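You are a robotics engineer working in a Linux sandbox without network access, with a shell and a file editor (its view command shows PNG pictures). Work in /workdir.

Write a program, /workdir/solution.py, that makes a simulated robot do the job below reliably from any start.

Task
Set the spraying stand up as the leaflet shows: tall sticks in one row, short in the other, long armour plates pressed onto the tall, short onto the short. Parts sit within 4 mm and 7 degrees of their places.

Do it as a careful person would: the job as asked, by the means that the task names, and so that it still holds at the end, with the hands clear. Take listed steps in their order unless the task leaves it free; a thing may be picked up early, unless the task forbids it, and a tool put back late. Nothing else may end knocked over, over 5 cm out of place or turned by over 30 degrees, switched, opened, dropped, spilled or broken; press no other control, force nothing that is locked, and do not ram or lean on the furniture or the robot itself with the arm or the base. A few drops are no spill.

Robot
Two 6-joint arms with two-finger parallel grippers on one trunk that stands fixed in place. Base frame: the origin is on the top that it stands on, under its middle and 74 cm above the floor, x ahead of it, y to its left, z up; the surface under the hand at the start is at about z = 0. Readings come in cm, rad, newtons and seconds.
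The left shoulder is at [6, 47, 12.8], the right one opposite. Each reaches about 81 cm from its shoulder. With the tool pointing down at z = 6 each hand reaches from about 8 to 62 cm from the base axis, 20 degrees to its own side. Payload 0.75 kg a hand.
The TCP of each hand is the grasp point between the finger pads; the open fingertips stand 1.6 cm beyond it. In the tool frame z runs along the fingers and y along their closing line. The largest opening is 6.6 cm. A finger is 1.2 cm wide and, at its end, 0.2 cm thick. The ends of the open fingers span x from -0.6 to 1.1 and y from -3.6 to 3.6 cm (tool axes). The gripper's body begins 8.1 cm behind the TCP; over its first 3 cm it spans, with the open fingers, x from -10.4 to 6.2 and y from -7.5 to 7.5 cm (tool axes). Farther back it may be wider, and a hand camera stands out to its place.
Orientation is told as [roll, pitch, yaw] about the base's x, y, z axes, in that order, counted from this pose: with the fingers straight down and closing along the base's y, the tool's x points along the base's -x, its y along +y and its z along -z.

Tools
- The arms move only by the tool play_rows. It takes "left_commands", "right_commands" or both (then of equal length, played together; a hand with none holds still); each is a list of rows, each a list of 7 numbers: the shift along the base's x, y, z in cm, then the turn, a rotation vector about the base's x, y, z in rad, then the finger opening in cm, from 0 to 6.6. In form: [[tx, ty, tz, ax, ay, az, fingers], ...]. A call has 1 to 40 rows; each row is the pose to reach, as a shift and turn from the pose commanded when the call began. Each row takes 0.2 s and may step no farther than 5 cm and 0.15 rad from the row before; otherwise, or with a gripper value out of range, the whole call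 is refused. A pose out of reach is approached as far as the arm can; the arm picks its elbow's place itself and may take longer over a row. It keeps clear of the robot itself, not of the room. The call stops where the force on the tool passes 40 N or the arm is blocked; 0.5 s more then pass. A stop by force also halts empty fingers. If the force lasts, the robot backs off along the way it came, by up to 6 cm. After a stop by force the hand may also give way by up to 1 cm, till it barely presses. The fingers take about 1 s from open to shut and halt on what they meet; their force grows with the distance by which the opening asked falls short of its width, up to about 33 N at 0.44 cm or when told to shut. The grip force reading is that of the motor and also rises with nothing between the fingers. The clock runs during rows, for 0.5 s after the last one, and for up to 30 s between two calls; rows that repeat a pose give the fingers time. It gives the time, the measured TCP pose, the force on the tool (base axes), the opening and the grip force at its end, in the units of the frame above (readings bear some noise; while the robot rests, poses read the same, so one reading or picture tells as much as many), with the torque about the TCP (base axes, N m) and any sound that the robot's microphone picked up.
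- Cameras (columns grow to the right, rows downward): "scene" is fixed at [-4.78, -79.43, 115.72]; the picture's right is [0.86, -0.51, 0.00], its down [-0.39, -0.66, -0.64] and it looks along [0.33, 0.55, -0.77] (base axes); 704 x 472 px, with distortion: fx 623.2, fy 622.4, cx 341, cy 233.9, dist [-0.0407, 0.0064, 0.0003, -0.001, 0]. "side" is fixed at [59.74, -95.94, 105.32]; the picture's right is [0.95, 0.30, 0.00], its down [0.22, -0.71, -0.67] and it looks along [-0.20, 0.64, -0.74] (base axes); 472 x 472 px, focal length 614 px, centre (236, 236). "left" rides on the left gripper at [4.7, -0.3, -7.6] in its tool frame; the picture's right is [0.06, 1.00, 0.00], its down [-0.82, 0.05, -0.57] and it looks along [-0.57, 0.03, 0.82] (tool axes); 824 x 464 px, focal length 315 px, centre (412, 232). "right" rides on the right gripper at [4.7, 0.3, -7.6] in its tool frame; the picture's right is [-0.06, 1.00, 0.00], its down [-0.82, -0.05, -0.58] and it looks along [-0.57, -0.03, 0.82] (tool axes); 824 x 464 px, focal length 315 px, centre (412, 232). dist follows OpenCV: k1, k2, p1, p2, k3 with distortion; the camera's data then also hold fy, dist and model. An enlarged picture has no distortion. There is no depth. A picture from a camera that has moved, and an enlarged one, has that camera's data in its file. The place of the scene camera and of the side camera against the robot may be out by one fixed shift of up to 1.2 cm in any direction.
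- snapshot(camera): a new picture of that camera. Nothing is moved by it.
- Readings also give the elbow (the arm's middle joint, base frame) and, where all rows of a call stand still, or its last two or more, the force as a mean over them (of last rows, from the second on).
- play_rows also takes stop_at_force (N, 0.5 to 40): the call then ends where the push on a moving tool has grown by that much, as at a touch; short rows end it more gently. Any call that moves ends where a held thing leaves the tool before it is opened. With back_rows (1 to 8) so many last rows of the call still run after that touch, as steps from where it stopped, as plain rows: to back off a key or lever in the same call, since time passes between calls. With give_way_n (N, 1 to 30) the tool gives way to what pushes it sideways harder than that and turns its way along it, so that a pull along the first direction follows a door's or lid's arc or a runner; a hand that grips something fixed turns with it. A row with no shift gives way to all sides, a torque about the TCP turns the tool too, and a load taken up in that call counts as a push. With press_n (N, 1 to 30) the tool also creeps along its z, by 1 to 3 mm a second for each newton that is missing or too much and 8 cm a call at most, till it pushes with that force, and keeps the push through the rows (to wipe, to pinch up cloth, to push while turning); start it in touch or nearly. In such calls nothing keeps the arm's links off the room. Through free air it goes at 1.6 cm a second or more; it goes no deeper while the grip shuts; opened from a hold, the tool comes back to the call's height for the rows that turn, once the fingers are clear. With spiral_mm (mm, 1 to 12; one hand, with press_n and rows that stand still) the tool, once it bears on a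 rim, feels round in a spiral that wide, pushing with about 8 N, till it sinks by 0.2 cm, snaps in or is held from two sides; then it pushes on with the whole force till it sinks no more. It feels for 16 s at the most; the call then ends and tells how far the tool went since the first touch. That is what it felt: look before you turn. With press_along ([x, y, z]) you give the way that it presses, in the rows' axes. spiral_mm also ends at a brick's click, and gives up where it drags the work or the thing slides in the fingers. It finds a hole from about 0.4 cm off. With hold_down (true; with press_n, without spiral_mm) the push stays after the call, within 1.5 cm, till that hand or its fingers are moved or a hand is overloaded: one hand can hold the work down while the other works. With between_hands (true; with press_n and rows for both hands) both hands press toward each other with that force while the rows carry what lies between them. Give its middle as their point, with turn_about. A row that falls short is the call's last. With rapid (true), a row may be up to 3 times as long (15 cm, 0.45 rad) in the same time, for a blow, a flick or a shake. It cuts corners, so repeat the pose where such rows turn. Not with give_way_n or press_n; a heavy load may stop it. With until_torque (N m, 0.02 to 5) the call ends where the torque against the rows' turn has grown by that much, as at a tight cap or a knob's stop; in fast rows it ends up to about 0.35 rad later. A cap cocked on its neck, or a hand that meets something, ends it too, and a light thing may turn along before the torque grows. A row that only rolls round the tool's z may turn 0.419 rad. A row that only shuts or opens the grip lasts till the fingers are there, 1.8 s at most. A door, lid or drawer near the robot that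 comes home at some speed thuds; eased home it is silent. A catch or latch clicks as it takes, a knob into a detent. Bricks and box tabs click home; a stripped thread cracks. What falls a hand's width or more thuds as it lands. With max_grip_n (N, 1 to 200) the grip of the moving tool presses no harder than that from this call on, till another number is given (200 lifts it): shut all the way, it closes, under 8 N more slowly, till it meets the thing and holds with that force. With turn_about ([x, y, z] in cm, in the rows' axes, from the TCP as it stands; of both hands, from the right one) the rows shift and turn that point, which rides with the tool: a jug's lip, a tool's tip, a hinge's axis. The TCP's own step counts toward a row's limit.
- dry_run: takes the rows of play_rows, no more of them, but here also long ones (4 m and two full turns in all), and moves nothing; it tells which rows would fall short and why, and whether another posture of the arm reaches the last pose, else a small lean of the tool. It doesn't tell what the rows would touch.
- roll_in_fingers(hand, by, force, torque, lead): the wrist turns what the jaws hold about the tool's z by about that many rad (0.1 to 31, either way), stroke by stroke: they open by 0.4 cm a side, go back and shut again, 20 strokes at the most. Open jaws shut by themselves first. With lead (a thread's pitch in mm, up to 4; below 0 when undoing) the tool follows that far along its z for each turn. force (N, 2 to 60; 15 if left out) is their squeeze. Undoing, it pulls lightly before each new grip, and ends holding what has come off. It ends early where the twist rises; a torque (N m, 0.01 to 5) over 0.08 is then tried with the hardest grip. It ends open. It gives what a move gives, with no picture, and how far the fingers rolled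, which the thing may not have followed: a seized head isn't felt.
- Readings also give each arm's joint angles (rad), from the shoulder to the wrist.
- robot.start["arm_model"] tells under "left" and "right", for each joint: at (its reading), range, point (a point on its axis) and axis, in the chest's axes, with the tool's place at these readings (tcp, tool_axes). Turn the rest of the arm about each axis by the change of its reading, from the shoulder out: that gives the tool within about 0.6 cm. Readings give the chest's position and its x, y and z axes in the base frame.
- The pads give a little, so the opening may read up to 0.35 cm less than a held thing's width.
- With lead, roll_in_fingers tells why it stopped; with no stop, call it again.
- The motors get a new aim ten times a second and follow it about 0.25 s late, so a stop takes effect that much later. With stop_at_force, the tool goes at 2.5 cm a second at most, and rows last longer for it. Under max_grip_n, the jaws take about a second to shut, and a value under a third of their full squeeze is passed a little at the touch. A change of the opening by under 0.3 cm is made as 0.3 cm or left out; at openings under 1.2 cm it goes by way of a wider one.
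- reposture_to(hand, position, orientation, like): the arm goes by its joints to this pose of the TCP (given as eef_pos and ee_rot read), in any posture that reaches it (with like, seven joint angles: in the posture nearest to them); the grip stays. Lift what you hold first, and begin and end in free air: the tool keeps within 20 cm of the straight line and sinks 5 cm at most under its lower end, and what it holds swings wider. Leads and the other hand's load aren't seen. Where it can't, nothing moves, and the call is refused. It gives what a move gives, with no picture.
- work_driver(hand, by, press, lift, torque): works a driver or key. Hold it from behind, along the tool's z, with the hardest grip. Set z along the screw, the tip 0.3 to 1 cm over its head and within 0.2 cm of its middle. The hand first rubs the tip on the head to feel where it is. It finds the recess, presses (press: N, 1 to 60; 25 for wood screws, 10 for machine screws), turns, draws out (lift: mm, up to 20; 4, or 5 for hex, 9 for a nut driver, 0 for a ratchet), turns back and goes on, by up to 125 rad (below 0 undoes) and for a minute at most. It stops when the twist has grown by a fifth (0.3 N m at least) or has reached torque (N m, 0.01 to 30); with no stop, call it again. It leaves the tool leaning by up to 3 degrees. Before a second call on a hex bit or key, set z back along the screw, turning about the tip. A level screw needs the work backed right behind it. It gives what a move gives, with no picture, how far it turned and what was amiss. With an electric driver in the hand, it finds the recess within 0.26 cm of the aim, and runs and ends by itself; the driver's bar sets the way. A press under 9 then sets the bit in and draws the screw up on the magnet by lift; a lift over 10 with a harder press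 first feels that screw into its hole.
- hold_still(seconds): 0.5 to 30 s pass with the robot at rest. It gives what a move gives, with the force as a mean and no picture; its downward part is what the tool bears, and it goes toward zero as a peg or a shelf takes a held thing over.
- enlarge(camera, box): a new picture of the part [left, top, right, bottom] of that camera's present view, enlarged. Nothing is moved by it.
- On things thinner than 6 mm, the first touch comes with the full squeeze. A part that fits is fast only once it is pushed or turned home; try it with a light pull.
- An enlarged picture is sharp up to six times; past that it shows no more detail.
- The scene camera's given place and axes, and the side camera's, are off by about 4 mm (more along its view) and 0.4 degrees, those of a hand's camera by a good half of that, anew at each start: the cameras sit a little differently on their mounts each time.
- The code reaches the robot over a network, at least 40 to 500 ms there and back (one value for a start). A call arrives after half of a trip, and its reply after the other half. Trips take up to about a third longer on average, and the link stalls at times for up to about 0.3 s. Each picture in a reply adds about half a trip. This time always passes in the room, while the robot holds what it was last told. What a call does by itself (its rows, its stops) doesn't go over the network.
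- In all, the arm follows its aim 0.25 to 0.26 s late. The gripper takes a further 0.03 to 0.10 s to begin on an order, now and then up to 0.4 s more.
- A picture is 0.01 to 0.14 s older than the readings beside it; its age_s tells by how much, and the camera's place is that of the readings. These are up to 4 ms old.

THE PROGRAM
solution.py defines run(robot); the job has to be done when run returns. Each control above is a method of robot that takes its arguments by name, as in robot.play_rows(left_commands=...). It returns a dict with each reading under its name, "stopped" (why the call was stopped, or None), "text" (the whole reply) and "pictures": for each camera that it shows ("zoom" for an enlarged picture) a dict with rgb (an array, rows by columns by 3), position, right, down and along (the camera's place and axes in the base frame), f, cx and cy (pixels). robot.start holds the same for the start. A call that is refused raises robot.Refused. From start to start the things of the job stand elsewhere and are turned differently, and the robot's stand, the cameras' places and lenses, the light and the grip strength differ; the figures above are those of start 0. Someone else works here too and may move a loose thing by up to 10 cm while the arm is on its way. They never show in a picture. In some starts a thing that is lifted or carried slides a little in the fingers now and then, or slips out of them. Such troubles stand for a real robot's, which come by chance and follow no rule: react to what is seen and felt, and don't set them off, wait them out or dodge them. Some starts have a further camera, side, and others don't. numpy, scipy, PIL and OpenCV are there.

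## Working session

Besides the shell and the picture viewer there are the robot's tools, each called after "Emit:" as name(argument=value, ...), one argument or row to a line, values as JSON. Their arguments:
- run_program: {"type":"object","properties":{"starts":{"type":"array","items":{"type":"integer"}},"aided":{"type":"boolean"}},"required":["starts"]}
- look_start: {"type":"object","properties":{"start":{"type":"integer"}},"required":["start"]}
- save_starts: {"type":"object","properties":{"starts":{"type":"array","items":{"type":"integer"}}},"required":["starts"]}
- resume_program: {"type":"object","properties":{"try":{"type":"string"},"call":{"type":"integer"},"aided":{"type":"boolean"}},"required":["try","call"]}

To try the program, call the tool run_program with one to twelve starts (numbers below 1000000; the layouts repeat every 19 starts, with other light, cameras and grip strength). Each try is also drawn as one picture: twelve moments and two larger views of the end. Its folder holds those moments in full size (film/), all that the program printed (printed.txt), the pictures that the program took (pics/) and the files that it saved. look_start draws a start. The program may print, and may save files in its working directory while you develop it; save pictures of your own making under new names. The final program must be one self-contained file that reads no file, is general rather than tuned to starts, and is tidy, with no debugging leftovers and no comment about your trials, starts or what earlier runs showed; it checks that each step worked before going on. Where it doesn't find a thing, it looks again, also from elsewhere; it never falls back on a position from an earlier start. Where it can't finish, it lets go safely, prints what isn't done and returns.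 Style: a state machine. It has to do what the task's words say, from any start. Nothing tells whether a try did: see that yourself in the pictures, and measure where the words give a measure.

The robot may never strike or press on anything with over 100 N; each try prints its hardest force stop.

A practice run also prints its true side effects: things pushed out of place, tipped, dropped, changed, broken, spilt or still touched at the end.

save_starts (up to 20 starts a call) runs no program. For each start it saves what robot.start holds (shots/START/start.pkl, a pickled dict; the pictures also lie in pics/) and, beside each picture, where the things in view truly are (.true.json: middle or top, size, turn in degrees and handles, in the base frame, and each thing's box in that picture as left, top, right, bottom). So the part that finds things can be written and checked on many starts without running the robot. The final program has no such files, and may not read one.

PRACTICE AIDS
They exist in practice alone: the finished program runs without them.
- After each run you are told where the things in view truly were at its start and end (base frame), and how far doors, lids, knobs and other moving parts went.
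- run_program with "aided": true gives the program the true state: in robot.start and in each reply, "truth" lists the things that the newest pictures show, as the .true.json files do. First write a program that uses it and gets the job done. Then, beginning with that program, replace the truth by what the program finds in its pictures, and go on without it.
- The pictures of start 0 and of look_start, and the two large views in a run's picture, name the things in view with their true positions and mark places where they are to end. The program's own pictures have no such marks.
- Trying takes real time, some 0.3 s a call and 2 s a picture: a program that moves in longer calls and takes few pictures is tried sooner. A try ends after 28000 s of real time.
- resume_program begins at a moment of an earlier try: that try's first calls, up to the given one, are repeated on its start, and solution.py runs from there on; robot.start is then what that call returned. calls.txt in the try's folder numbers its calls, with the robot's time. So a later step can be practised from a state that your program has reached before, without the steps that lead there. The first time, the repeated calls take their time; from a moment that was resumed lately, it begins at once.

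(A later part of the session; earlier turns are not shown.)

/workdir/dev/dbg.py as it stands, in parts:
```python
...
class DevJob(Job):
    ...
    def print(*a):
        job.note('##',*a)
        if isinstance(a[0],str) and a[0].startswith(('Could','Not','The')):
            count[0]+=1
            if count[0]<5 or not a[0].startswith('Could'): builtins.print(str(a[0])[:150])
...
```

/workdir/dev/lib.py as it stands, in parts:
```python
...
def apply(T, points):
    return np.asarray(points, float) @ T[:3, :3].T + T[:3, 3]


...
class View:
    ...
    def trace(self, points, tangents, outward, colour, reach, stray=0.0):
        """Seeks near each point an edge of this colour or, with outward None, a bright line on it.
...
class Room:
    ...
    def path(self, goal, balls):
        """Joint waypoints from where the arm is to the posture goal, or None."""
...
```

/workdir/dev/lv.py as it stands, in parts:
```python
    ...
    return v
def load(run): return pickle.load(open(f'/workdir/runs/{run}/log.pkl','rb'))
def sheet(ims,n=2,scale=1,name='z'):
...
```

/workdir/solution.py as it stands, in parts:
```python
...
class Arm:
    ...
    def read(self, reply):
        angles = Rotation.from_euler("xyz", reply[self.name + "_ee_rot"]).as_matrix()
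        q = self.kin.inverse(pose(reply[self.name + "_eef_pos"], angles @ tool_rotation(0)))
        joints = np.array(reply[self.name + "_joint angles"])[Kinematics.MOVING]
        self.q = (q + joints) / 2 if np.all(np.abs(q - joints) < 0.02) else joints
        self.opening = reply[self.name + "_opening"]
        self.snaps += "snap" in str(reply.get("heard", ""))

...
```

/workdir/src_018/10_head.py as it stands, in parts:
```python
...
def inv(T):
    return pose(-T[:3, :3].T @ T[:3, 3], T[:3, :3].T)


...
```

```bash
cd /workdir; cat src/70_plan.py; cat dev/g3.py dev/g4.py dev/dbg.py dev/fault.py
```

```text
# ----------------------------------------------------------------- planning

BACK_OFF, LIFT = 5.0, 3.2
MARGINS, MARGIN_COSTS = (0.75, 0.4, 0.25), (0.0, 0.5, 2.0)


def corridor(tools):
    """Round each grasp: the poses that the open hand passes, then those of the laden one."""
    return np.array([tools, backed(tools, BACK_OFF / 2), backed(tools, BACK_OFF),
                     shifted(tools, LIFT / 2 * EZ), shifted(tools, LIFT * EZ)])


class Room:
    """The free space round one arm."""

    def __init__(self, world, arm, without=None):
        self.arm = arm
        grounds = world.grounds()
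        table, (mat, half) = grounds[:2]
        self.floor = Solids([table, (mat, np.add(half, (0.25, 0.25, 0)))])
        self.things = Solids(grounds[2:] + world.fixtures() + world.part_boxes(without))
        self.parts, self.guards = Solids(world.part_boxes(without)), Solids(world.guards())

    def gaps(self, q, balls):
        """For each posture, how far these balls of the hand keep from the floor and from all else."""
        tools, joints = self.arm.bones(q)
        elbow, wrist = joints[..., 1:2, :], joints[..., 2:, :]
        centres, as_read = (balls[:, :3] @ T[..., :3, :3].swapaxes(-1, -2) + T[..., None, :3, 3]
                            for T in (tools, self.arm.kin.forward(q)))
        forearm = wrist + np.array([[0.2], [0.4], [0.6]]) * (elbow - wrist)
        jutting = (balls[:, 3] > 1) & (np.hypot(balls[:, 0], balls[:, 1]) > 4)
        own = np.linalg.norm(centres[..., jutting, None, :] - forearm[..., None, :, :], axis=-1).min(-1)
        own = np.minimum((own - balls[jutting, 3] - 2.5).min(-1), (self.guards.distance(as_read) - balls[:, 3]).min(-1) + 0.7)
        others = np.minimum((self.things.distance(centres) - balls[:, 3]).min(-1),
                            self.things.distance(forearm).min(-1) - 3.5)
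        return (self.floor.distance(centres) - balls[:, 3]).min(-1), np.minimum(others, own)

    def strain(self, tools, widths):
        """What it costs the arm to take these grasps, as if nothing stood in the way; inf where it can't."""
        tilt = np.arccos(np.clip(-tools[..., 2, 2], -1, 1))
        use = tilt < 63 * DEG
        cost = np.full(use.shape, np.inf)
        if use.any():
            tips = np.vstack([finger_corners(0, side, FINGER[:1]) for side in (-1, 1)])
            spread = np.broadcast_to(widths, use.shape)[use, None, None] / 2 + MARGINS[1]
            tips = tips + spread * np.outer(np.repeat([-1, 1], 4), EY)
            tips = tips @ tools[use][:, :3, :3].swapaxes(1, 2) + tools[use][:, None, :3, 3]
            use[use] = self.floor.distance(tips).min(-1) > 0.06
        if use.any():
            q = self.arm.joints_for(corridor(tools[use])[::2])
            comfort = self.arm.kin.comfort(q).min(0)
            total = (1.5 * ramp(comfort, 0.35, 0.0) ** 2 + 0.15 * np.abs(q[0, :, 3]) + 0.1 * np.abs(q[0, :, 5])
                     + 2.5 * ramp(tilt[use], 22 * DEG, 63 * DEG) ** 2)
            cost[use] = np.where(comfort > 0.03, total, np.inf)
        return cost

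    def crowding(self, tools, width):
        """What the things near the hand add to the cost of these grasps, and how far to open for each."""
        def gap(q, opening):
            floor, others = self.gaps(q, hand_balls(opening))
            return np.minimum(np.where(floor > 0.03, 8 * floor, -1), others).min(0)

        q = self.arm.joints_for(corridor(tools))
        openings = np.minimum(width + 2 * np.array(MARGINS), WIDE_OPEN)
        gaps = np.minimum([gap(q[:3], opening) for opening in openings], gap(q[3:], width))
        costs = 2.5 * ramp(gaps, 1.4, 0.2) ** 2 + 16 * ramp(gaps, 0.25, -0.15) + np.c_[list(MARGIN_COSTS)]
        costs[~(gaps > -0.15)] = np.inf
        return costs.min(0), openings[costs.argmin(0)]

    def obscurity(self, tools, point):
        """From 0 to 1, how nearly other parts hide this point from the hand's camera while both come down."""
        line = point + np.linspace(0.25, 0.9, 12)[:, None, None] * ((tools @ self.arm.eye)[:, :3, 3] - point)
        return ramp(self.parts.distance(np.vstack([line + lift * EZ for lift in (0.8, 2.0)])).min(0), 0.6, 0.1)

    def opening_for(self, tool, width):
        """How far to open for this one grasp; None if it can't be taken."""
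        if np.isfinite(self.strain(tool[None], width)[0]):
            costs, openings = self.crowding(tool[None], width)
            if np.isfinite(costs[0]):
                return openings[0]
        return None

    def _leeway(self, waypoints, balls):
        """By how much a path keeps the distance that is asked of it, and its least distance."""
        pieces = [np.linspace(a, b, int(np.abs(b - a).max() / 0.03) + 2) for a, b in zip(waypoints, waypoints[1:])]
        q = np.vstack(pieces)
        floor, others = self.gaps(q, balls)
        gaps = np.minimum(floor, others)
        way = 8 * np.r_[0, np.cumsum(np.abs(np.diff(q, axis=0)).max(1))]
        asked = np.minimum(np.minimum(gaps[0] + way, gaps[-1] + way[-1] - way) - 0.25, 2.0)
        return (gaps - asked).min(), gaps.min() - min(gaps[0], gaps[-1], 0.8)

    def _detours(self, start, goal):
        """Joint waypoints between two postures: the plainest first, then some at random."""
        kin, random = self.arm.kin, np.random.default_rng(0)
        up = np.eye(6)[1] * kin.signs[1]
        lifts = sorted(itertools.product((0, 0.12, 0.25, 0.45), repeat=2), key=sum)
        drawn_in = kin.inverse(pose(kin.shoulder + (30, 0, 14), tool_rotation(0, 15 * DEG)))
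        ends = [np.r_[q[0], drawn_in[1:5], q[5]] for q in (start, goal)]
        yield from ([start + a * up, goal + b * up] for a, b in lifts)
        yield from ([start + a * up, *ends, goal + b * up] for a, b in lifts)
        for _ in range(300):
            shares = np.sort(random.uniform(-0.3, 1.3, (2, 6)).clip(0, 1), 0)
            vias = start + shares * (goal - start) + random.normal(0, 0.15, (2, 6)) + random.uniform(0, 0.4) * up
            if kin.comfort(vias).min() > 0.03:
                yield [start + random.uniform(0, 0.15) * up, *vias, goal + random.uniform(0, 0.15) * up]

    def path(self, goal, balls):
        """Joint waypoints from where the arm is to the posture goal, or None."""
        start, best = self.arm.q, (-np.inf, None)
        if self.arm.kin.comfort(goal) < 0:
            return None
        for count, detour in enumerate(self._detours(start, goal)):
            waypoints = [start, *detour, goal]
            leeway, least = self._leeway(waypoints, balls)
            if least > -0.3 and leeway > best[0]:
                best = leeway, [b for a, b in zip(waypoints, waypoints[1:]) if np.any(a != b)] or [goal]
            if best[0] >= -0.01 * max(count - 30, 0):
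                break
        return best[1]


class Reach:
    """What it costs each arm to hold a part with each grasp in one place; crowding is added when asked for."""
    UNCHECKED = 0.1

    def __init__(self, rooms, kind, place, grasps, settling=(0,)):
        self.rooms, self.place, self.grasps = rooms, place, grasps
        self.base = apply(place.T, kind.hull[:, 2].min() * EZ)
        poses, extras = [], []
        for roll in settling:
            tipped = place.T @ pose(rotation=rot(EX * roll))
            rise = (np.abs(tipped[2, :3]) - np.abs(place.T[2, :3])) @ kind.half
            poses += list(shifted(tipped, rise * EZ) @ kind.SYMMETRIES)
            extras += [0.8 * (roll != 0)] * len(kind.SYMMETRIES)
        self.poses = np.array(poses)
        self.tools = self.poses[:, None] @ grasps.tools
        self.costs = np.array([room.strain(self.tools, grasps.widths) for room in rooms]) + np.c_[extras]
        if place.in_hole or place.mount:
            self.costs[..., ~grasps.firm] = np.inf
        self.best = self.costs.min(1) + self.UNCHECKED
        self.choices = {}

    def shun(self, part):
        """Makes a part dearer by its failures, and most of all the grasps like those that failed."""
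        self.costs += 1.5 * part.failures
        for arm, tool in part.failed_grasps:
            cosines = (np.einsum("...ij,ij->...", self.tools[..., :3, :3], tool[:3, :3]) - 1) / 2
            index = [room.arm for room in self.rooms].index(arm)
            self.costs[index] += 4 * ramp(np.arccos(cosines.clip(-1, 1)), 40 * DEG, 5 * DEG)
        self.best = self.costs.min(1) + self.UNCHECKED

    def check(self, arm, grasp):
        """Works out the true cost; tells whether it was known before."""
        if (arm, grasp) in self.choices:
            return True
        costs = self.costs[arm, :, grasp]
        order = np.argsort(costs)[:max(1, min(12, np.isfinite(costs).sum()))]
        self.best[arm, grasp], self.choices[arm, grasp] = np.inf, None
        if np.isfinite(costs[order[0]]):
            crowding, openings = self.rooms[arm].crowding(self.tools[order, grasp], self.grasps.widths[grasp])
            if self.place.in_hole or self.place.mount:
                crowding += 1.5 * self.rooms[arm].obscurity(self.tools[order, grasp], self.base)
            k = np.argmin(costs[order] + crowding)
            self.best[arm, grasp] = costs[order[k]] + crowding[k]
            self.choices[arm, grasp] = self.poses[order[k]], openings[k]
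        return False


@dataclass
class Leg:
    """One transfer of a part: by which arm and grasp (the tool in the part's axes), and where to."""
    cost: float
    arm: Arm
    part: Part
    grasp: np.ndarray
    width: float
    opening: float
    place: Place


class Planner:
    """Finds the cheapest way for parts of one kind to their places, by way of resting places if need be."""
    LEG_COST = 2.0

    def __init__(self, world, kind, parts):
        self.world, self.kind, self.arms = world, kind, world.arms
        self.rooms = [Room(world, arm) for arm in self.arms]
        self.sources = []
        for part in parts:
            rooms = [Room(world, arm, part) for arm in self.arms]
            self.sources.append(Reach(rooms, kind, Place(part.T, part=part), kind.grasps))
            self.sources[-1].shun(part)
        self.stages = None

    def _stage(self):
        places = self.world.resting_places(self.kind)
        self.stages = [(Reach(self.rooms, self.kind, place, self.kind.grasps, self.kind.SETTLING),
                        Reach(self.rooms, self.kind, place, self.kind.grasps)) for place in places]

    def _cheapest(self, goals, stages):
        """The cheapest chain of (reach, arm, grasp) by the costs as they are known so far, and its cost."""
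        takes, puts = self.sources + [take for _, take in stages], goals + [put for put, _ in stages]
        take = np.array([reach.best for reach in takes]) + self.kind.grasps.costs + self.LEG_COST
        put = np.array([reach.best for reach in puts])
        to_go = np.r_[np.zeros(len(goals)), np.full(len(stages), np.inf)]
        for _ in range(4):
            held = put + to_go[:, None, None]
            totals = (take + held.min(0)).reshape(len(takes), -1)
            to_go[len(goals):] = totals[len(self.sources):].min(1)
        index = totals[:len(self.sources)].min(1).argmin()
        cost, chain = totals[index].min(), []
        while np.isfinite(cost):
            arm, grasp = np.unravel_index(totals[index].argmin(), put.shape[1:])
            target = held[:, arm, grasp].argmin()
            chain += [(takes[index], arm, grasp), (puts[target], arm, grasp)]
            if target < len(goals):
                break
            index = target - len(goals) + len(self.sources)
        return cost, chain

    def _settled(self, goals, stages):
        while True:
            cost, chain = self._cheapest(goals, stages)
            if all([reach.check(arm, grasp) for reach, arm, grasp in chain]):
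                return cost, chain

    def route(self, places, direct=False):
        """The first leg of the cheapest way to any of these places, or None."""
        if not self.sources or not places:
            return None
        goals = [Reach(self.rooms, self.kind, place, self.kind.grasps) for place in places]
        cost, chain = self._settled(goals, [])
        if cost > 2 * self.LEG_COST + 1 and not direct:
            if self.stages is None:
                self._stage()
            cost, chain = self._settled(goals, [stage for stage in self.stages
                                                if all(np.linalg.norm(stage[0].place.T[:2, 3] - place.T[:2, 3]) > 1
                                                       for place in places if place.mount)])
        if not chain:
            return None
        (source, arm, grasp), (target, _, _) = chain[:2]
        taken, opening = source.choices[arm, grasp]
        part, grasps = source.place.part, self.kind.grasps
        return Leg(cost, self.arms[arm], part, inv(part.T) @ taken @ grasps.tools[grasp],
                   grasps.widths[grasp], opening, target.place)


def find_handle(world, part, T):
    """A leg that takes a mounted plate by its sides as if it had the pose T, or None."""
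    grasps, place = part.kind.grasps, Place(T, in_hole=True)
    reach = Reach([Room(world, arm, part) for arm in world.arms], part.kind, place, grasps)
    reach.shun(part)
    while True:
        arm, grasp = np.unravel_index(np.argmin(reach.best + grasps.costs), reach.best.shape)
        if np.isinf(reach.best[arm, grasp]):
            return None
        if reach.check(arm, grasp):
            taken, opening = reach.choices[arm, grasp]
            return Leg(reach.best[arm, grasp], world.arms[arm], part, inv(T) @ taken @ grasps.tools[grasp],
                       grasps.widths[grasp], opening, place)


def find_drops(world, hold):
    """Tool poses, the best first, that bring a part down on a free spot of the mat, however it is held."""
    turns = np.array([pose(rotation=tool_rotation(yaw * DEG, lean * DEG))
                      for yaw in range(0, 360, 30) for lean in range(-50, 51, 10)])
    balls = hold.balls()
    lowest = (turns[:, 2, :3] @ balls[:, :3].T - balls[:, 3]).min(1)
    middles = turns[:, :3, :3] @ hold.T[:3, 3]
    room, drops = Room(world, hold.arm), []
    for spot in world.free_spots(hold.kind):
        tools = shifted(turns, np.c_[spot[:2] - middles[:, :2], MAT_TOP + 0.15 - lowest])
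        costs = room.strain(tools, hold.width) + 3 * (middles[:, 2] - lowest)
        usable = np.flatnonzero(np.isfinite(costs))
        if len(usable):
            costs[usable] += room.crowding(tools[usable], hold.width)[0]
            drops += [(costs[k], tools[k]) for k in np.argsort(costs)[:3] if np.isfinite(costs[k])]
    return [tool for _, tool in sorted(drops, key=lambda drop: drop[0])]


def find_vantage(world, points, weights, at_work, random):
    """The arm and the tool pose from which most of these weighted points show, or None."""
    count, solids, best = 400, world.solids(), (0.0, None)
    targets = points[random.choice(len(points), count, p=weights / weights.sum())]
    tools = np.array([pose(target, tool_rotation(random.uniform(-np.pi, np.pi), random.uniform(-15, 40) * DEG))
                      for target in targets])
    for arm in world.arms:
        camera = arm.camera_in_tool()
        aims = apply(camera, np.outer(random.uniform(16, 25, count), unit((0, -0.3, 1))))
        poses = shifted(tools, -np.einsum("nij,nj->ni", tools[:, :3, :3], aims))
        q = arm.joints_for(poses)
        use = arm.kin.comfort(q) > 0.1
        poses, q, cameras = poses[use], q[use], poses[use] @ camera
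        x, y, z = np.moveaxis((points - cameras[:, None, :3, 3]) @ cameras[:, :3, :3], -1, 0)
        clear_of_fingers = (y < -0.15 * z) | (np.abs(x) < 0.28 * z)
        worth = weights * (np.abs(x) < 1.15 * z) * (np.abs(y) < 0.65 * z) * clear_of_fingers
        worth *= ramp(z, 55, 20) * steepness(cameras[:, None, :3, 3], points) ** 2
        worth *= (1 + 0.3 * (arm is at_work)) / (1 + 0.08 * np.abs(q - arm.q).max(-1, keepdims=True))
        ranking = np.argsort(-worth.sum(1))[:40]
        if len(ranking):
            roomy = np.minimum(*Room(world, arm).gaps(q[ranking], hand_balls(WIDE_OPEN))) > 1.8
            for k in ranking[roomy][:12]:
                eye = cameras[k, :3, 3]
                score = np.sum(worth[k] * (solids.hit(eye, points - eye) > 0.95))
                best = max(best, (score, (arm, poses[k])), key=lambda entry: entry[0])
    return best[1]


from lv import *
C=pickle.load(open(f'/workdir/runs/{sys.argv[1]}/calls.pkl','rb'));lo,hi=int(sys.argv[2]),int(sys.argv[3]);pat=sys.argv[4];last=set()
for i in range(lo,hi):
    f,k,r=C[i];h='left' if 'left_commands' in k else 'right'
    s=set((t['name'][0]+t['name'].split()[-1][0],*t['centre'],t['tilt'])+((t['yaw'],) if 'plate' in t['name'] else ()) for t in r['truth'] or [] if any(p in t['name'] for p in pat.split(',')))
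    print(i,f[:4],h[0],r.get('t'),r.get(h+'_eef_pos',''),r.get(h+'_force',''),r.get(h+'_opening',''),r.get('heard',''),r['stopped'] or '',sorted(s-last) if i>lo else '');last=s
from lv import *
import re,glob
rows=[]
for d in sorted(sum((glob.glob(f'/workdir/runs/{p}_start*') for p in sys.argv[1].split(',')),[])):
    C=pickle.load(open(d+'/calls.pkl','rb'))
    for l in open(d+'/trace.txt'):
        m=re.match(r'PRESS>\w+ call (\d+)-(\d+)',l)
        if not m: continue
        a,b=int(m[1]),int(m[2]);h='left' if 'left_commands' in C[a][1] else 'right'
        T0=C[a-1][2]['truth'];tcp=np.array(C[a][2][h+'_eef_pos'])
        pl=[t for t in T0 if 'plate' in t['name']]
        if not pl: continue
        p0=min(pl,key=lambda t:np.linalg.norm(t['centre']-tcp));st=[t for t in T0 if 'stick' in t['name'] and t['centre'][2] in(6.5,5.0)]
        own=[t for t in st if np.linalg.norm(np.subtract(t['centre'],p0['centre'])[:2])<1];oth=[t for t in st if t not in own]
        if not own: continue
        hole=np.array(own[0]['centre']);seat=11.2 if hole[2]>6 else 8.2;seq=[];prev=T0
        for i in range(a,b+1):
            T=C[i][2]['truth'];f=lambda t0,TT:min([t for t in TT if t['name']==t0['name']],key=lambda t:np.linalg.norm(np.subtract(t['centre'],t0['centre'])))
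            p=f(p0,T);o=f(own[0],T);dy=max([abs((f(t,T)['yaw']-f(t,prev)['yaw']+180)%360-180) for t in oth] or [0]);prev=T
            seq.append((p['centre'][2]-seat,*np.subtract(p['centre'],hole)[:2],o['tilt'],p['tilt'],dy,C[i][2].get('heard')=='snap'))
        rows.append((d[-11:],a,h[0],p0['name'][0],len(oth),np.array(seq)))
pickle.dump(rows,open('/workdir/v/g4.pkl','wb'))
print(len(rows),np.percentile([r[5][:,5].sum() for r in rows],[10,25,50,75,90,95,100]))
for r in sorted(rows,key=lambda r:-r[5][:,5].sum())[:int(sys.argv[2])]+sorted(rows,key=lambda r:r[5][:,5].sum())[:int(sys.argv[3])]:
    print(*r[:5],' | '.join(f'{z:.1f} {x:.1f},{y:.1f} t{t:.0f}'+(f' J{j:.0f}' if j else '')+'*'*int(s) for z,x,y,t,pt,j,s in r[5][1:]))


import pickle,time,traceback,builtins
np.set_printoptions(precision=2,suppress=True,linewidth=200)
class Spy:
    def __init__(s,robot): s.r=robot; s.calls=[]; s.start=robot.start; s.Refused=robot.Refused; s.last=robot.start
    def __getattr__(s,n):
        f=getattr(s.r,n)
        def g(**k):
            r=f(**k); s.last=r; s.calls.append((n,k,{a:b for a,b in r.items() if a not in('pictures','text')})); return r
        return g
class DevJob(Job):
    STOP=None
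    def __init__(s,robot):
        super().__init__(robot);s.log=[];s.f=open('trace.txt','w');s.state=None;s.t0=time.time()
    def note(s,*a): builtins.print(*a,file=s.f,flush=True)
    def step(s,state):
        s.state=state;t=time.process_time();n=len(s.robot.calls)
        new=super().step(state)
        x=''
        if state is State.CHOOSE and new is State.APPROACH:
            l=s.leg;x=f'{l.arm.name} {l.part.kind.name} {l.part.centre} up{l.part.T[2,:3]} w{l.width} -> {l.place.mount[1] if l.place.mount else l.place.T[:3,3]} cost {l.cost:.1f} z{(l.part.T@l.grasp)[:3,2]}'
        if state in(State.ORIENT,State.SEARCH) and s.world: x=str([s.world.missing(k) for k in STEPS])
        if s.hold and hasattr(s.hold,'fit'): x+=f' hold {s.hold.T[:3,3]} found {s.hold.fit.found:.2f} seen {s.hold.fit.seen:.2f} miss {np.array(s.miss())}'
        if state is State.CHECK and s.place.mount in s.world.mounted: x=str(offset(s.world.seat(*s.place.mount),s.world.mounted[s.place.mount].T)*[1,1,1,57,57,57])+str(s.world.mounted[s.place.mount].home)
        s.note(f"{state.name}>{new.name} call {n}-{len(s.robot.calls)} look {len(s.log)} t {s.robot.last.get('t')} cpu {time.process_time()-t:.1f} {x}")
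        if s.STOP and s.STOP(s): return State.FINISH
        return new
    def look(s):
        v=super().look();w=s.world;h=s.hold
        s.log.append(dict(state=s.state.name,call=len(s.robot.calls),arm=s.arm.name,T=v.T,tool=v.tool,q=s.arm.q,opening=s.arm.opening,marks=v.marks,stand=w.calibration.stand,mat=w.mat,bal=s.balance[s.arm.name],
            racks={k.name:r for k,r in w.racks.items()},leaflet=w.leaflet,loose=[(p.kind.name,p.T) for p in w.loose],mounted=[(k.name,i) for k,i in w.mounted],hold=h and (h.kind.name,h.T,h.width),
            target=s.leg and (s.leg.part.kind.name,s.leg.part.T),truth=s.robot.last.get('truth'),x=w.calibration.x.copy()))
        return v
def run(robot):
    global print
    job=DevJob(Spy(robot));count=[0]
    def print(*a):
        job.note('##',*a)
        if isinstance(a[0],str) and a[0].startswith(('Could','Not','The')):
            count[0]+=1
            if count[0]<5 or not a[0].startswith('Could'): builtins.print(str(a[0])[:150])
    try: job.run()
    except Exception: builtins.print(traceback.format_exc()[-700:]);job.note(traceback.format_exc())
    finally:
        pickle.dump(job.log,open('log.pkl','wb'));pickle.dump(job.robot.calls,open('calls.pkl','wb'));job.f.close()
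        builtins.print('real',round(time.time()-job.t0),'cpu',round(time.process_time()),'troubles',job.troubles)
class FaultJob(DevJob):
    """Practice only: lets go of some parts in mid-air to exercise the recovery."""
    def __init__(s,robot):
        super().__init__(robot);s.picks=0
        g=np.random.default_rng(int(abs(robot.start['left_eef_pos'][0])*1000+abs(robot.start['right_eef_pos'][1])*100))
        s.plan={int(g.integers(1,5)):g.choice(['CARRY','ALIGN']),int(g.integers(6,10)):g.choice(['CARRY','ALIGN']),int(g.integers(11,19)):g.choice(['CARRY','ALIGN'])}
    def step(s,state):
        if state is State.GRIP: s.picks+=1
        if s.hold and s.plan.get(s.picks)==state.name:
            del s.plan[s.picks];builtins.print('drop',s.hold.kind.name,state.name);s.note('## DROP')
            s.arm.set_grip(s.arm.opening+1.2);s.arm.set_grip(0)
        return super().step(state)
DevJob=FaultJob
Job.MAX_TROUBLES=25
```

```bash
cd /workdir/dev; ls ../runs | tail -25; python3 g4.py 019 6 4; echo; python3 g3.py 019_start42 268 292 "stick,plate,stand"
```

```text
016_start9
017_start6
017_start9
018_start21
018_start22
018_start24
018_start25
018_start26
018_start27
018_start28
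018_start29
018_start30
018_start33
018_start35
018_start36
019_start37
019_start38
019_start39
019_start41
019_start42
019_start44
019_start46
019_start48
019_start50
019_start51
53 [  0.    0.    0.    0.    0.   30.4 326. ]
019_start42 277 r l 3 0.1 -0.1,-0.1 t1 J137 | 0.0 0.0,-0.1 t1 J168 | 0.0 0.0,-0.1 t1 J21 | 0.0 0.0,-0.1 t1* | 0.0 0.0,-0.1 t1 | 0.0 0.0,0.1 t0
019_start44 516 r s 7 1.0 0.1,0.1 t0 | 0.7 0.1,0.1 t0 | 0.1 0.1,0.2 t3 J169 | 0.0 0.1,0.3 t3 J125 | 0.0 0.2,0.3 t4* | 0.0 0.2,0.3 t4 | 0.0 0.0,0.0 t0
019_start41 281 r l 3 0.4 0.0,-0.2 t0 J48 | 0.0 -0.2,-0.4 t3 J27 | 0.0 -0.2,-0.3 t2 | 0.0 -0.2,-0.3 t3* | 0.0 -0.3,-0.3 t2 J1 | 0.0 0.0,-0.1 t0
019_start37 198 r l 3 0.9 -0.2,0.0 t0 | 0.1 -0.2,-0.2 t1 | 0.1 -0.1,-0.1 t1 | 0.0 -0.2,-0.2 t1 | 0.0 -0.2,-0.2 t1* | 0.0 -0.2,-0.2 t1 | 0.0 0.0,0.0 t0
019_start37 225 r l 3 0.5 -0.1,0.0 t0 | 0.0 -0.3,-0.1 t1 | 0.0 -0.2,-0.1 t1* | 0.0 -0.2,-0.1 t1 | 0.0 0.0,0.0 t0
019_start37 260 l l 3 0.6 -0.3,0.1 t0 | 0.0 -0.4,0.4 t3* | 0.0 -0.4,0.4 t3 | 0.0 0.0,0.0 t0
019_start37 198 r l 3 0.9 -0.2,0.0 t0 | 0.1 -0.2,-0.2 t1 | 0.1 -0.1,-0.1 t1 | 0.0 -0.2,-0.2 t1 | 0.0 -0.2,-0.2 t1* | 0.0 -0.2,-0.2 t1 | 0.0 0.0,0.0 t0
019_start37 225 r l 3 0.5 -0.1,0.0 t0 | 0.0 -0.3,-0.1 t1 | 0.0 -0.2,-0.1 t1* | 0.0 -0.2,-0.1 t1 | 0.0 0.0,0.0 t0
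019_start37 260 l l 3 0.6 -0.3,0.1 t0 | 0.0 -0.4,0.4 t3* | 0.0 -0.4,0.4 t3 | 0.0 0.0,0.0 t0
019_start37 301 l l 3 0.6 0.0,-0.1 t0 | 0.1 0.0,0.0 t0 | 0.1 0.1,0.0 t0 | 0.0 0.0,0.1 t0 | 0.0 -0.1,0.1 t1 | 0.0 0.0,0.0 t0 | 0.0 0.0,0.0 t0* | 0.0 0.1,-0.1 t1 | 0.0 0.0,0.0 t0

268 snap r None      
269 play r 519.8 [44.15, -13.26, 16.52] [-1.0, -1.1, 1.3] 1.7   [('lp', 44.1, -12.9, 15.1, 1, -90.0)]
270 snap r None      []
271 play r 522.7 [44.19, -13.31, 15.84] [1.3, 1.4, 2.5] 1.7   [('lp', 44.2, -13.0, 14.4, 1, -89.0)]
272 play r 524.3 [44.11, -13.35, 14.94] [1.2, 0.9, 2.3] 1.7   [('lp', 44.1, -13.1, 13.5, 1, -89.0)]
273 play r 525.5 [44.24, -13.34, 14.67] [1.7, 0.6, 2.9] 1.7   [('lp', 44.2, -13.0, 13.3, 1, -89.0)]
274 play r 526.6 [44.2, -13.39, 14.24] [1.6, 1.1, 2.6] 1.7   [('lp', 44.2, -13.1, 12.8, 1, -89.0)]
275 play r 527.8 [44.15, -13.42, 13.77] [1.2, 2.5, 3.2] 1.7   [('lp', 44.1, -13.1, 12.3, 1, -89.0)]
276 snap r None      []
277 play r 529.7 [44.17, -13.42, 13.21] [1.0, 0.7, 2.7] 1.7   [('lp', 44.1, -13.1, 11.8, 1, -89.0)]
278 play r 530.8 [44.14, -13.55, 12.66] [1.8, 1.2, 14.7] 1.73   [('lp', 44.1, -13.2, 11.3, 2, -90.0), ('ts', 44.1, -13.1, 6.5, 1), ('ts', 44.2, -7.6, 6.5, 0), ('ts', 44.2, -2.3, 6.5, 0)]
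279 play r 532.0 [44.23, -13.54, 12.63] [3.5, 1.9, 18.0] 1.73 thud  [('lp', 44.2, -13.2, 11.2, 2, -90.0), ('ts', 39.4, -6.0, 3.8, 90), ('ts', 44.2, -13.1, 6.4, 1), ('ts', 44.2, -7.6, 6.5, 1), ('ts', 52.7, 3.7, 1.2, 80)]
280 play r 533.2 [44.27, -13.52, 12.6] [3.8, 3.6, 20.6] 1.73   [('ts', 42.6, -8.0, 3.8, 90), ('ts', 44.2, -7.6, 6.5, 0), ('ts', 51.3, 3.4, 0.6, 90)]
281 play r 534.4 [44.22, -13.53, 12.55] [-1.7, -1.0, 21.4] 1.73 snap  [('ts', 44.2, -13.1, 6.5, 1)]
282 play r 535.8 [44.22, -13.55, 12.59] [-2.8, -1.4, -0.1] 1.7   []
283 play r 537.6 [44.21, -13.58, 12.6] [-1.8, -2.0, -2.0] 3.31   [('lp', 44.2, -13.0, 11.2, 0, -90.0), ('ts', 44.2, -13.0, 6.5, 0)]
284 play r 539.8 [44.36, -15.43, 17.08] [0.5, -0.2, -2.6] 3.31   []
285 snap r None      []
286 play r 545.2 [21.26, -30.9, 8.49] [4.6, 3.5, 0.9] 3.31   []
287 snap r None      []
288 play r 550.2 [33.92, -47.7, 23.79] [0.9, -0.3, -2.2] 3.31   []
289 play l 553.8 [25.24, 31.46, 7.49] [0.5, -0.2, 3.6] 3.34   []
290 snap r None      []
291 play l 556.5 [25.51, 31.3, 4.93] [0.3, -0.9, 3.7] 3.34   []
```

```bash
cd /workdir/runs; for s in 46 41; do echo == $s; grep -n "##" 019_start$s/trace.txt | cut -c1-170 | head -40; done
```

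```text
== 46
6:## DROP
49:## DROP
50:## Could not line the part up just above its place: the long plate does not show in the fingers
86:## Could not press a plate onto its stick: the long plate does not go onto its pin
91:## Could not press a plate onto its stick: the long plate does not go onto its pin
96:## Could not press a plate onto its stick: the long plate does not go onto its pin
100:## Could not line the part up just above its place: the long plate does not come over its place
105:## Could not press a plate onto its stick: the long plate does not go onto its pin
110:## Could not press a plate onto its stick: the long plate does not go onto its pin
123:## Could not press a plate onto its stick: the long plate does not go onto its pin
128:## Could not press a plate onto its stick: the long plate does not go onto its pin
133:## Could not press a plate onto its stick: the long plate does not go onto its pin
138:## Could not press a plate onto its stick: the long plate does not go onto its pin
143:## Could not press a plate onto its stick: the long plate does not go onto its pin
148:## Could not press a plate onto its stick: the long plate does not go onto its pin
161:## Could not press a plate onto its stick: the long plate does not go onto its pin
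166:## Could not press a plate onto its stick: the long plate does not go onto its pin
171:## Could not press a plate onto its stick: the long plate does not go onto its pin
176:## Could not press a plate onto its stick: the long plate does not go onto its pin
181:## Could not press a plate onto its stick: the long plate does not go onto its pin
186:## Could not press a plate onto its stick: the long plate does not go onto its pin
199:## Could not press a plate onto its stick: the long plate does not go onto its pin
204:## Could not press a plate onto its stick: the long plate does not go onto its pin
209:## Could not press a plate onto its stick: the long plate does not go onto its pin
214:## Could not press a plate onto its stick: the long plate does not go onto its pin
219:## Could not press a plate onto its stick: the long plate does not go onto its pin
224:## Could not press a plate onto its stick: the long plate does not go onto its pin
237:## Could not press a plate onto its stick: the long plate does not go onto its pin
240:## Not done: long plate 1, long plate 2, long plate 4, short stick 1, short stick 2, short stick 3, short stick 4, short plate 1, short plate 2, short plate 3, short 
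== 41
6:## DROP
7:## Could not line the part up just above its place: the short plate does not show in the fingers
46:## DROP
47:## Could not line the part up just above its place: the long plate does not show in the fingers
66:## Could not decide which part goes where next: no tall stick is in sight and in reach
102:## Could not press a plate onto its stick: the long plate does not go onto its pin
107:## Could not press a plate onto its stick: the long plate does not go onto its pin
115:## Could not decide which part goes where next: no tall stick is in sight and in reach
142:## Could not decide which part goes where next: no tall stick is in sight and in reach
145:## Could not decide which part goes where next: no tall stick is in sight and in reach
147:## Not done: tall stick 1, long plate 1, long plate 4, short stick 1, short stick 2, short stick 3, short stick 4, short plate 1, short plate 2, short plate 3, short 
```

```bash
cd /workdir/runs; sed -n 275,283p 019_start42/calls.txt | cut -c1-220; cd ../dev; cat > i1.py <<'E'
from lv import *
C=pickle.load(open(f'/workdir/runs/{sys.argv[1]}/calls.pkl','rb'))
for i in range(int(sys.argv[2]),int(sys.argv[3])):
    f,k,r=C[i];print(i,f,{a:np.round(b,3).tolist() if not isinstance(b,str) else b for a,b in k.items()},r.get('t'))
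for t in C[int(sys.argv[2])][2]['truth']: print(t)
E
python3 i1.py 019_start42 277 282 | cut -c1-420; python3 g4.py 016,017,018 7 0
```

```text
275 526.6 s play_rows
276 527.8 s play_rows
277 527.9 s snapshot
278 529.7 s play_rows
279 530.8 s play_rows
280 532.0 s play_rows
281 533.2 s play_rows
282 534.4 s play_rows
283 535.8 s play_rows
277 play_rows {'right_commands': [[-0.002, 0.022, -0.156, 0.001, -0.0, 0.0, 0.0], [-0.007, 0.064, -0.469, 0.003, -0.001, 0.0, 0.0], [-0.01, 0.084, -0.625, 0.004, -0.002, 0.0, 0.0], [-0.01, 0.084, -0.625, 0.004, -0.002, 0.0, 0.0], [-0.035, 0.01, -0.655, 0.0, 0.0, -0.0, 0.0]]} 529.7
278 play_rows {'right_commands': [[-0.101, -0.232, -0.85, -0.014, 0.008, 0.003, 0.0], [-0.215, -0.473, -1.693, -0.028, 0.017, 0.006, 0.0], [-0.215, -0.473, -1.693, -0.028, 0.017, 0.006, 0.0]]} 530.8
279 play_rows {'right_commands': [[-0.041, -0.032, -0.28, -0.004, 0.003, 0.001, 0.0], [-0.083, -0.065, -0.56, -0.009, 0.007, 0.001, 0.0], [-0.083, -0.065, -0.56, -0.009, 0.007, 0.001, 0.0]]} 532.0
280 play_rows {'right_commands': [[-0.055, -0.033, -0.226, -0.004, 0.003, 0.001, 0.0], [-0.11, -0.067, -0.451, -0.008, 0.006, 0.001, 0.0], [-0.11, -0.067, -0.451, -0.008, 0.006, 0.001, 0.0]]} 533.2
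281 play_rows {'right_commands': [[-0.062, -0.035, -0.22, -0.004, 0.003, 0.001, 0.0], [-0.124, -0.071, -0.439, -0.008, 0.006, 0.001, 0.0], [-0.124, -0.071, -0.439, -0.008, 0.006, 0.001, 0.0]]} 534.4
{'name': 'tall painting stick', 'centre': [44.2, -13.1, 6.5], 'size': [1.2, 1.2, 9.9], 'yaw': 166.0, 'tilt': 0, 'foot_top_z': [1.5, 11.4]}
{'name': 'tall painting stick', 'centre': [44.2, -7.7, 6.5], 'size': [1.2, 1.2, 9.9], 'yaw': -164.0, 'tilt': 0, 'foot_top_z': [1.5, 11.4]}
{'name': 'tall painting stick', 'centre': [44.1, 3.2, 6.5], 'size': [1.2, 1.2, 9.9], 'yaw': -3.0, 'tilt': 0, 'foot_top_z': [1.5, 11.4]}
{'name': 'tall painting stick', 'centre': [44.1, -2.2, 6.5], 'size': [1.2, 1.2, 9.9], 'yaw': -119.0, 'tilt': 0, 'foot_top_z': [1.5, 11.4]}
{'name': 'short painting stick', 'centre': [44.0, -24.0, 4.6], 'size': [1.2, 1.2, 6.9], 'yaw': -90.0, 'tilt': 0, 'foot_top_z': [1.1, 8.0]}
{'name': 'short painting stick', 'centre': [44.0, -29.0, 4.6], 'size': [1.2, 1.2, 6.9], 'yaw': -90.0, 'tilt': 0, 'foot_top_z': [1.1, 8.0]}
{'name': 'short painting stick', 'centre': [44.0, -34.0, 4.6], 'size': [1.2, 1.2, 6.9], 'yaw': -90.0, 'tilt': 0, 'foot_top_z': [1.1, 8.0]}
{'name': 'short painting stick', 'centre': [44.0, -39.0, 4.6], 'size': [1.2, 1.2, 6.9], 'yaw': -90.0, 'tilt': 0, 'foot_top_z': [1.1, 8.0]}
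{'name': 'long bent armour plate', 'centre': [48.8, 10.3, 1.5], 'size': [4.4, 1.8, 1.3], 'yaw': 17.0, 'tilt': 0, 'foot_top_z': [0.8, 2.1]}
{'name': 'long bent armour plate', 'centre': [48.5, 29.0, 1.5], 'size': [4.4, 1.8, 1.3], 'yaw': -104.0, 'tilt': 0, 'foot_top_z': [0.8, 2.1]}
{'name': 'long bent armour plate', 'centre': [44.1, -13.1, 11.8], 'size': [4.4, 1.8, 1.3], 'yaw': -89.0, 'tilt': 1, 'foot_top_z': [11.1, 12.5]}
{'name': 'long bent armour plate', 'centre': [25.0, 31.0, 1.5], 'size': [4.4, 1.8, 1.3], 'yaw': -83.0, 'tilt': 0, 'foot_top_z': [0.8, 2.1]}
{'name': 'short bent armour plate', 'centre': [32.4, 0.0, 1.5], 'size': [3.0, 1.8, 1.3], 'yaw': -25.0, 'tilt': 0, 'foot_top_z': [0.8, 2.1]}
{'name': 'short bent armour plate', 'centre': [48.1, -40.4, 1.5], 'size': [3.0, 1.8, 1.3], 'yaw': -4.0, 'tilt': 0, 'foot_top_z': [0.8, 2.1]}
{'name': 'short bent armour plate', 'centre': [21.2, -11.2, 1.5], 'size': [3.0, 1.8, 1.3], 'yaw': 87.0, 'tilt': 0, 'foot_top_z': [0.8, 2.1]}
{'name': 'short bent armour plate', 'centre': [20.7, -29.8, 1.5], 'size': [3.0, 1.8, 1.3], 'yaw': -22.0, 'tilt': 0, 'foot_top_z': [0.8, 2.1]}Traceback (most recent call last):
  File "/workdir/dev/g4.py", line 5, in <module>
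    C=pickle.load(open(d+'/calls.pkl','rb'))
                  ~~~~^^^^^^^^^^^^^^^^^^^^^
FileNotFoundError: [Errno 2] No such file or directory: '/workdir/runs/017_start6/calls.pkl'
```

```bash
cd /workdir/dev; cat > xj1.py <<'E'
import numpy as np
def run(robot):
    V=np.array([-0.215,-0.473,-1.693,-0.028,0.017,0.006]);cur=[np.zeros(6)];prev=[None]
    def state(r):
        T=r['truth'];st=sorted([t for t in T if t['name'].startswith('tall')],key=lambda t:t['centre'][1])
        p=max([t for t in T if 'plate' in t['name']],key=lambda t:t['centre'][2]);return st,p
    prev[0]=state(robot.start)[0]
    def go(*fr,side=(0,0)):
        P=[V*f+np.r_[side,0,0,0,0] for f in fr]
        r=robot.play_rows(right_commands=[list(p-cur[0])+[0.0] for p in P]);cur[0]=P[-1]
        st,p=state(r);J=max(abs((a['yaw']-b['yaw']+180)%360-180) for a,b in list(zip(st,prev[0]))[1:]);prev[0]=st
        return f"{p['centre'][2]-11.2:.1f}/{r['right_force'][2]:.0f}"+(f' J{J:.0f}' if J else '')+(' '+r['heard'] if r.get('heard') else '')
    print('fine',' | '.join(go(f) for f in np.arange(0.1,1.35,0.1)))
    for side in [(0,0),(0,0),(0.2,0),(-0.2,0),(0,0.2),(0,-0.2),(0,0),(0,0)]:
        print(side,go(0.5,-0.3,-0.6,-0.6),go(-0.3,0,0,side=side),go(0.5,1,1,side=side),go(1.16,1.33,1.33,side=side))
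    print([(t['centre'],t['tilt']) for t in prev[0]])
E
cp xj1.py ../solution.py
```

```text
(no output)
```

Emit:
resume_program(
  try="019_start42",
  call=278,
  aided=true,
)

```text
start 42: the program ran to its end; ended at 580 s after 45 calls; force stops 0; side effects: prep plate is still touched; picture: runs/020_start42/film.png
truly, at the start (base frame, cm): tall painting stick middle [44.0, 14.0, 6.1], turned -90.0 degrees; tall painting stick middle [44.0, 19.0, 6.1], turned -90.0 degrees; tall painting stick middle [44.0, 24.0, 6.1], turned -90.0 degrees; tall painting stick middle [44.0, 29.0, 6.1], turned -90.0 degrees; short painting stick middle [44.0, -24.0, 4.6], turned -90.0 degrees; short painting stick middle [44.0, -29.0, 4.6], turned -90.0 degrees; short painting stick middle [44.0, -34.0, 4.6], turned -90.0 degrees; short painting stick middle [44.0, -39.0, 4.6], turned -90.0 degrees; long bent armour plate middle [48.8, 10.3, 1.5], turned 17.0 degrees; long bent armour plate middle [48.5, 29.0, 1.5], turned -104.0 degrees; long bent armour plate middle [23.6, 12.1, 1.5], turned -68.0 degrees; long bent armour plate middle [25.0, 31.0, 1.5], turned -83.0 degrees; short bent armour plate middle [32.4, 0.0, 1.5], turned -25.0 degrees; short bent armour plate middle [48.1, -40.4, 1.5], turned -4.0 degrees; short bent armour plate middle [21.2, -11.2, 1.5], turned 87.0 degrees; short bent armour plate middle [20.7, -29.8, 1.5], turned -22.0 degrees
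truly, at the end (base frame, cm): tall painting stick middle [44.2, -13.1, 6.4], turned 161.0 degrees; tall painting stick middle [44.2, -7.7, 6.5], turned -164.0 degrees; tall painting stick middle [44.1, 3.2, 6.5], turned -3.0 degrees; tall painting stick middle [44.1, -2.2, 6.5], turned -119.0 degrees; short painting stick middle [44.0, -24.0, 4.6], turned -90.0 degrees; short painting stick middle [44.0, -29.0, 4.6], turned -90.0 degrees; short painting stick middle [44.0, -34.0, 4.6], turned -90.0 degrees; short painting stick middle [44.0, -39.0, 4.6], turned -90.0 degrees; long bent armour plate middle [48.8, 10.3, 1.5], turned 17.0 degrees; long bent armour plate middle [48.5, 29.0, 1.5], turned -104.0 degrees; long bent armour plate middle [44.2, -13.2, 11.2], turned -89.0 degrees; long bent armour plate middle [25.0, 31.0, 1.5], turned -83.0 degrees; short bent armour plate middle [32.4, 0.0, 1.5], turned -25.0 degrees; short bent armour plate middle [48.1, -40.4, 1.5], turned -4.0 degrees; short bent armour plate middle [21.2, -11.2, 1.5], turned 87.0 degrees; short bent armour plate middle [20.7, -29.8, 1.5], turned -22.0 degrees
fine 0.4/1 | 0.2/2 | 0.1/2 | 0.1/5 | 0.1/4 | 0.1/7 | 0.1/12 | 0.1/10 | 0.1/12 | 0.1/13 | 0.1/14 | 0.1/15 | 0.1/17
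(0, 0) 0.4/-3 0.4/2 0.1/12 0.0/19
(0, 0) 0.7/-2 0.6/2 0.1/15 0.1/15
(0.2, 0) 0.8/-2 0.6/3 0.1/14 0.0/18
(-0.2, 0) 0.4/-3 0.1/4 0.1/12 0.1/18
(0, 0.2) 0.8/-3 0.6/2 0.1/15 0.0/18
(0, -0.2) 0.4/-3 0.1/1 0.1/12 0.1/17
(0, 0) 0.8/-3 0.5/0 0.1/15 0.0/17
(0, 0) 0.6/-2 0.4/0 0.1/11 0.0/18
[([44.2, -13.1, 6.4], 1), ([44.2, -7.7, 6.5], 0), ([44.1, -2.2, 6.5], 0), ([44.1, 3.2, 6.5], 0)]
```

```bash
cd /workdir/dev; cat > mkj.py <<'E'
import pickle,sys
C=pickle.load(open(f'/workdir/runs/{sys.argv[1]}/calls.pkl','rb'))
K=[C[i][1] for i in range(int(sys.argv[2]),int(sys.argv[3]))]
open('/workdir/solution.py','w').write(f'K={K!r}\n'+open(sys.argv[4]).read())
E
cat > xj2.py <<'E'
import numpy as np
def run(robot):
    prev=[None]
    def state(r):
        T=r['truth'];st=sorted([t for t in T if t['name'].startswith('tall')],key=lambda t:t['centre'][1])
        p=max([t for t in T if 'plate' in t['name']],key=lambda t:t['centre'][2]);return st,p
    prev[0]=state(robot.start)[0]
    for k in K:
        r=robot.play_rows(**k)
        st,p=state(r);J=max(abs((a['yaw']-b['yaw']+180)%360-180) for a,b in list(zip(st,prev[0]))[1:]);prev[0]=st
        print(r['t'],r['right_eef_pos'],r['right_force'],J,r.get('heard',''))
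E
python3 mkj.py 019_start42 278 281 xj2.py
```

```text
(no output)
```

Emit:
resume_program(
  try="019_start42",
  call=278,
  aided=true,
)

```text
start 42: the program ran to its end; ended at 533 s after 3 calls; force stops 0; side effects: prep plate is still touched; picture: runs/021_start42/film.png
truly, at the start (base frame, cm): tall painting stick middle [44.0, 14.0, 6.1], turned -90.0 degrees; tall painting stick middle [44.0, 19.0, 6.1], turned -90.0 degrees; tall painting stick middle [44.0, 24.0, 6.1], turned -90.0 degrees; tall painting stick middle [44.0, 29.0, 6.1], turned -90.0 degrees; short painting stick middle [44.0, -24.0, 4.6], turned -90.0 degrees; short painting stick middle [44.0, -29.0, 4.6], turned -90.0 degrees; short painting stick middle [44.0, -34.0, 4.6], turned -90.0 degrees; short painting stick middle [44.0, -39.0, 4.6], turned -90.0 degrees; long bent armour plate middle [48.8, 10.3, 1.5], turned 17.0 degrees; long bent armour plate middle [48.5, 29.0, 1.5], turned -104.0 degrees; long bent armour plate middle [23.6, 12.1, 1.5], turned -68.0 degrees; long bent armour plate middle [25.0, 31.0, 1.5], turned -83.0 degrees; short bent armour plate middle [32.4, 0.0, 1.5], turned -25.0 degrees; short bent armour plate middle [48.1, -40.4, 1.5], turned -4.0 degrees; short bent armour plate middle [21.2, -11.2, 1.5], turned 87.0 degrees; short bent armour plate middle [20.7, -29.8, 1.5], turned -22.0 degrees
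truly, at the end (base frame, cm): tall painting stick middle [44.2, -13.1, 6.4], turned 167.0 degrees; tall painting stick middle [44.2, -7.7, 6.5], turned -164.0 degrees; tall painting stick middle [44.1, 3.2, 6.5], turned -3.0 degrees; tall painting stick middle [44.1, -2.2, 6.5], turned -119.0 degrees; short painting stick middle [44.0, -24.0, 4.6], turned -90.0 degrees; short painting stick middle [44.0, -29.0, 4.6], turned -90.0 degrees; short painting stick middle [44.0, -34.0, 4.6], turned -90.0 degrees; short painting stick middle [44.0, -39.0, 4.6], turned -90.0 degrees; long bent armour plate middle [48.8, 10.3, 1.5], turned 17.0 degrees; long bent armour plate middle [48.5, 29.0, 1.5], turned -104.0 degrees; long bent armour plate middle [44.1, -13.2, 11.2], turned -89.0 degrees; long bent armour plate middle [25.0, 31.0, 1.5], turned -83.0 degrees; short bent armour plate middle [32.4, 0.0, 1.5], turned -25.0 degrees; short bent armour plate middle [48.1, -40.4, 1.5], turned -4.0 degrees; short bent armour plate middle [21.2, -11.2, 1.5], turned 87.0 degrees; short bent armour plate middle [20.7, -29.8, 1.5], turned -22.0 degrees
530.8 [44.2, -13.47, 12.68] [4.5, 2.6, 13.4] 0.0 
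532.0 [44.2, -13.45, 12.66] [2.9, 2.2, 17.4] 0.0 
533.2 [44.15, -13.51, 12.56] [-2.4, -1.5, 15.7] 0.0 snap
```

```bash
cd /workdir/dev; cat > g6.py <<'E'
from lv import *
import re,glob,os
rows=[]
for d in sorted(sum((glob.glob(f'/workdir/runs/{p}_start*') for p in sys.argv[1].split(',')),[])):
    if not os.path.exists(d+'/calls.pkl'): continue
    C=pickle.load(open(d+'/calls.pkl','rb'));L=pickle.load(open(d+'/log.pkl','rb'))
    if not L or not C[5][2].get('truth'): continue
    S=L[min(len(L)-1,30)]['stand']
    state={}
    for l in open(d+'/trace.txt'):
        m=re.match(r'(\w+)>\w+ call (\d+)-(\d+)',l)
        if m:
            for i in range(int(m[2]),int(m[3])): state[i]=(m[1],i-int(m[2]))
    prev=None
    for i,(f,k,r) in enumerate(C):
        T=r.get('truth')
        if not T or f!='play_rows': continue
        st=[t for t in T if 'stick' in t['name'] and t['centre'][2] in(6.5,5.0,6.4,4.9) and abs(apply(inv(S),t['centre'])[1])<10 and abs(apply(inv(S),t['centre'])[0])<4]
        h='left' if 'left_commands' in k else 'right';tcp=np.array(r[h+'_eef_pos'])
        if prev:
            J=[]
            for t in prev:
                if np.linalg.norm((t['centre']-tcp)[:2])<2.8: continue
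                u=min([u for u in T if u['name']==t['name']] or [t],key=lambda u:np.linalg.norm(np.subtract(u['centre'],t['centre'])))
                if np.linalg.norm(np.subtract(u['centre'],t['centre']))<0.8: J.append(abs((u['yaw']-t['yaw']+180)%360-180))
            if J and max(J)>12:
                print(d[-11:],i,state.get(i),h[0],'tcp in stand',apply(inv(S),tcp).round(1),'F',r[h+'_force'],'J',np.int_(J),r.get('heard',''))
        prev=st
E
python3 g6.py 016,017,018,019 | cut -c1-170
```

```text
/016_start5 151 ('PRESS', 0) r tcp in stand [ 1.9 -3.1 12.8] F [-4.8, -6.2, -2.6] J [67  1  8] 
/016_start5 152 ('PRESS', 1) r tcp in stand [ 1.9 -3.1 12.7] F [7.7, 9.0, 8.3] J [ 7 21 16] 
018_start21 191 ('PRESS', 2) r tcp in stand [ 2.4  2.5 12.2] F [9.1, 9.3, 0.9] J [71 41 22] 
018_start21 193 ('PRESS', 4) r tcp in stand [ 2.3  2.4 12.1] F [1.7, 2.7, 7.6] J [29  1] 
018_start26 490 ('PRESS', 2) r tcp in stand [-2.5 -2.3  9.9] F [-0.5, 0.8, -0.3] J [ 7  1 10  3 67  1] 
018_start26 491 ('PRESS', 3) r tcp in stand [-2.5 -2.4  9.8] F [1.2, 1.8, 2.8] J [ 1 18  1  4 33  0] 
018_start29 341 ('RELEASE', 0) r tcp in stand [-3.4  3.9  6.6] F [3.5, 7.2, 2.6] J [ 0  0  0  1 25] 
018_start29 434 ('PRESS', 2) l tcp in stand [-2.9  9.4  9.7] F [0.1, -1.7, 2.7] J [ 1  1  1  0  9  6 73] 
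018_start29 465 ('PRESS', 3) r tcp in stand [-2.8  3.7  9.8] F [-2.8, -3.4, 2.0] J [20  1  2  1  3 11 18] 
018_start33 396 ('RELEASE', 1) r tcp in stand [-4.  -0.   8.2] F [5.4, 10.0, -1.3] J [ 0  0  0  0  0 24  0] 
019_start37 1133 ('FINISH', 0) r tcp in stand [ -7.7 -48.   24.3] F [6.4, 0.1, 2.6] J [41  0  1  8  2 42  1] 
019_start39 119 None l tcp in stand [ 2.3  7.3 12.5] F [-8.7, 9.4, -2.7] J [28 60 15] 
019_start39 120 None l tcp in stand [ 2.4  7.3 12.5] F [-7.7, 9.1, -2.6] J [ 7 22] 
019_start39 122 ('RECOVER', 0) l tcp in stand [ 2.4  7.2 12.5] F [-0.1, -0.6, 1.1] J [ 16 163] 
019_start41 154 None l tcp in stand [ 2.2  2.5 14.7] F [0.1, -0.7, 0.9] J [128] thud, thud
019_start41 155 None l tcp in stand [ 2.2  2.5 14.6] F [0.1, 0.2, 0.8] J [14] 
019_start41 282 ('PRESS', 1) r tcp in stand [ 2.  -3.5 12.4] F [10.8, 10.2, 1.2] J [32 19] 
019_start42 278 ('PRESS', 1) r tcp in stand [ 3.2 -9.5 12.7] F [1.8, 1.2, 14.7] J [ 59   4 137] 
019_start42 279 ('PRESS', 2) r tcp in stand [ 3.3 -9.5 12.6] F [3.5, 1.9, 18.0] J [73] thud
019_start44 519 ('PRESS', 3) r tcp in stand [-2.7  1.6  9.2] F [0.1, 0.1, 11.5] J [  6   3   2   1   2 102] 
019_start48 314 None r tcp in stand [-3.7  7.6  9.6] F [-3.1, -6.4, -0.1] J [ 0  0  4 17] 
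019_start48 397 ('RELEASE', 0) r tcp in stand [-3.9 -3.3  5.9] F [-0.3, -1.4, 1.7] J [  2   2  10   1 129   9] 
019_start51 131 None l tcp in stand [ 2.3  7.2 12.8] F [-5.9, 7.2, -1.9] J [18] 
```

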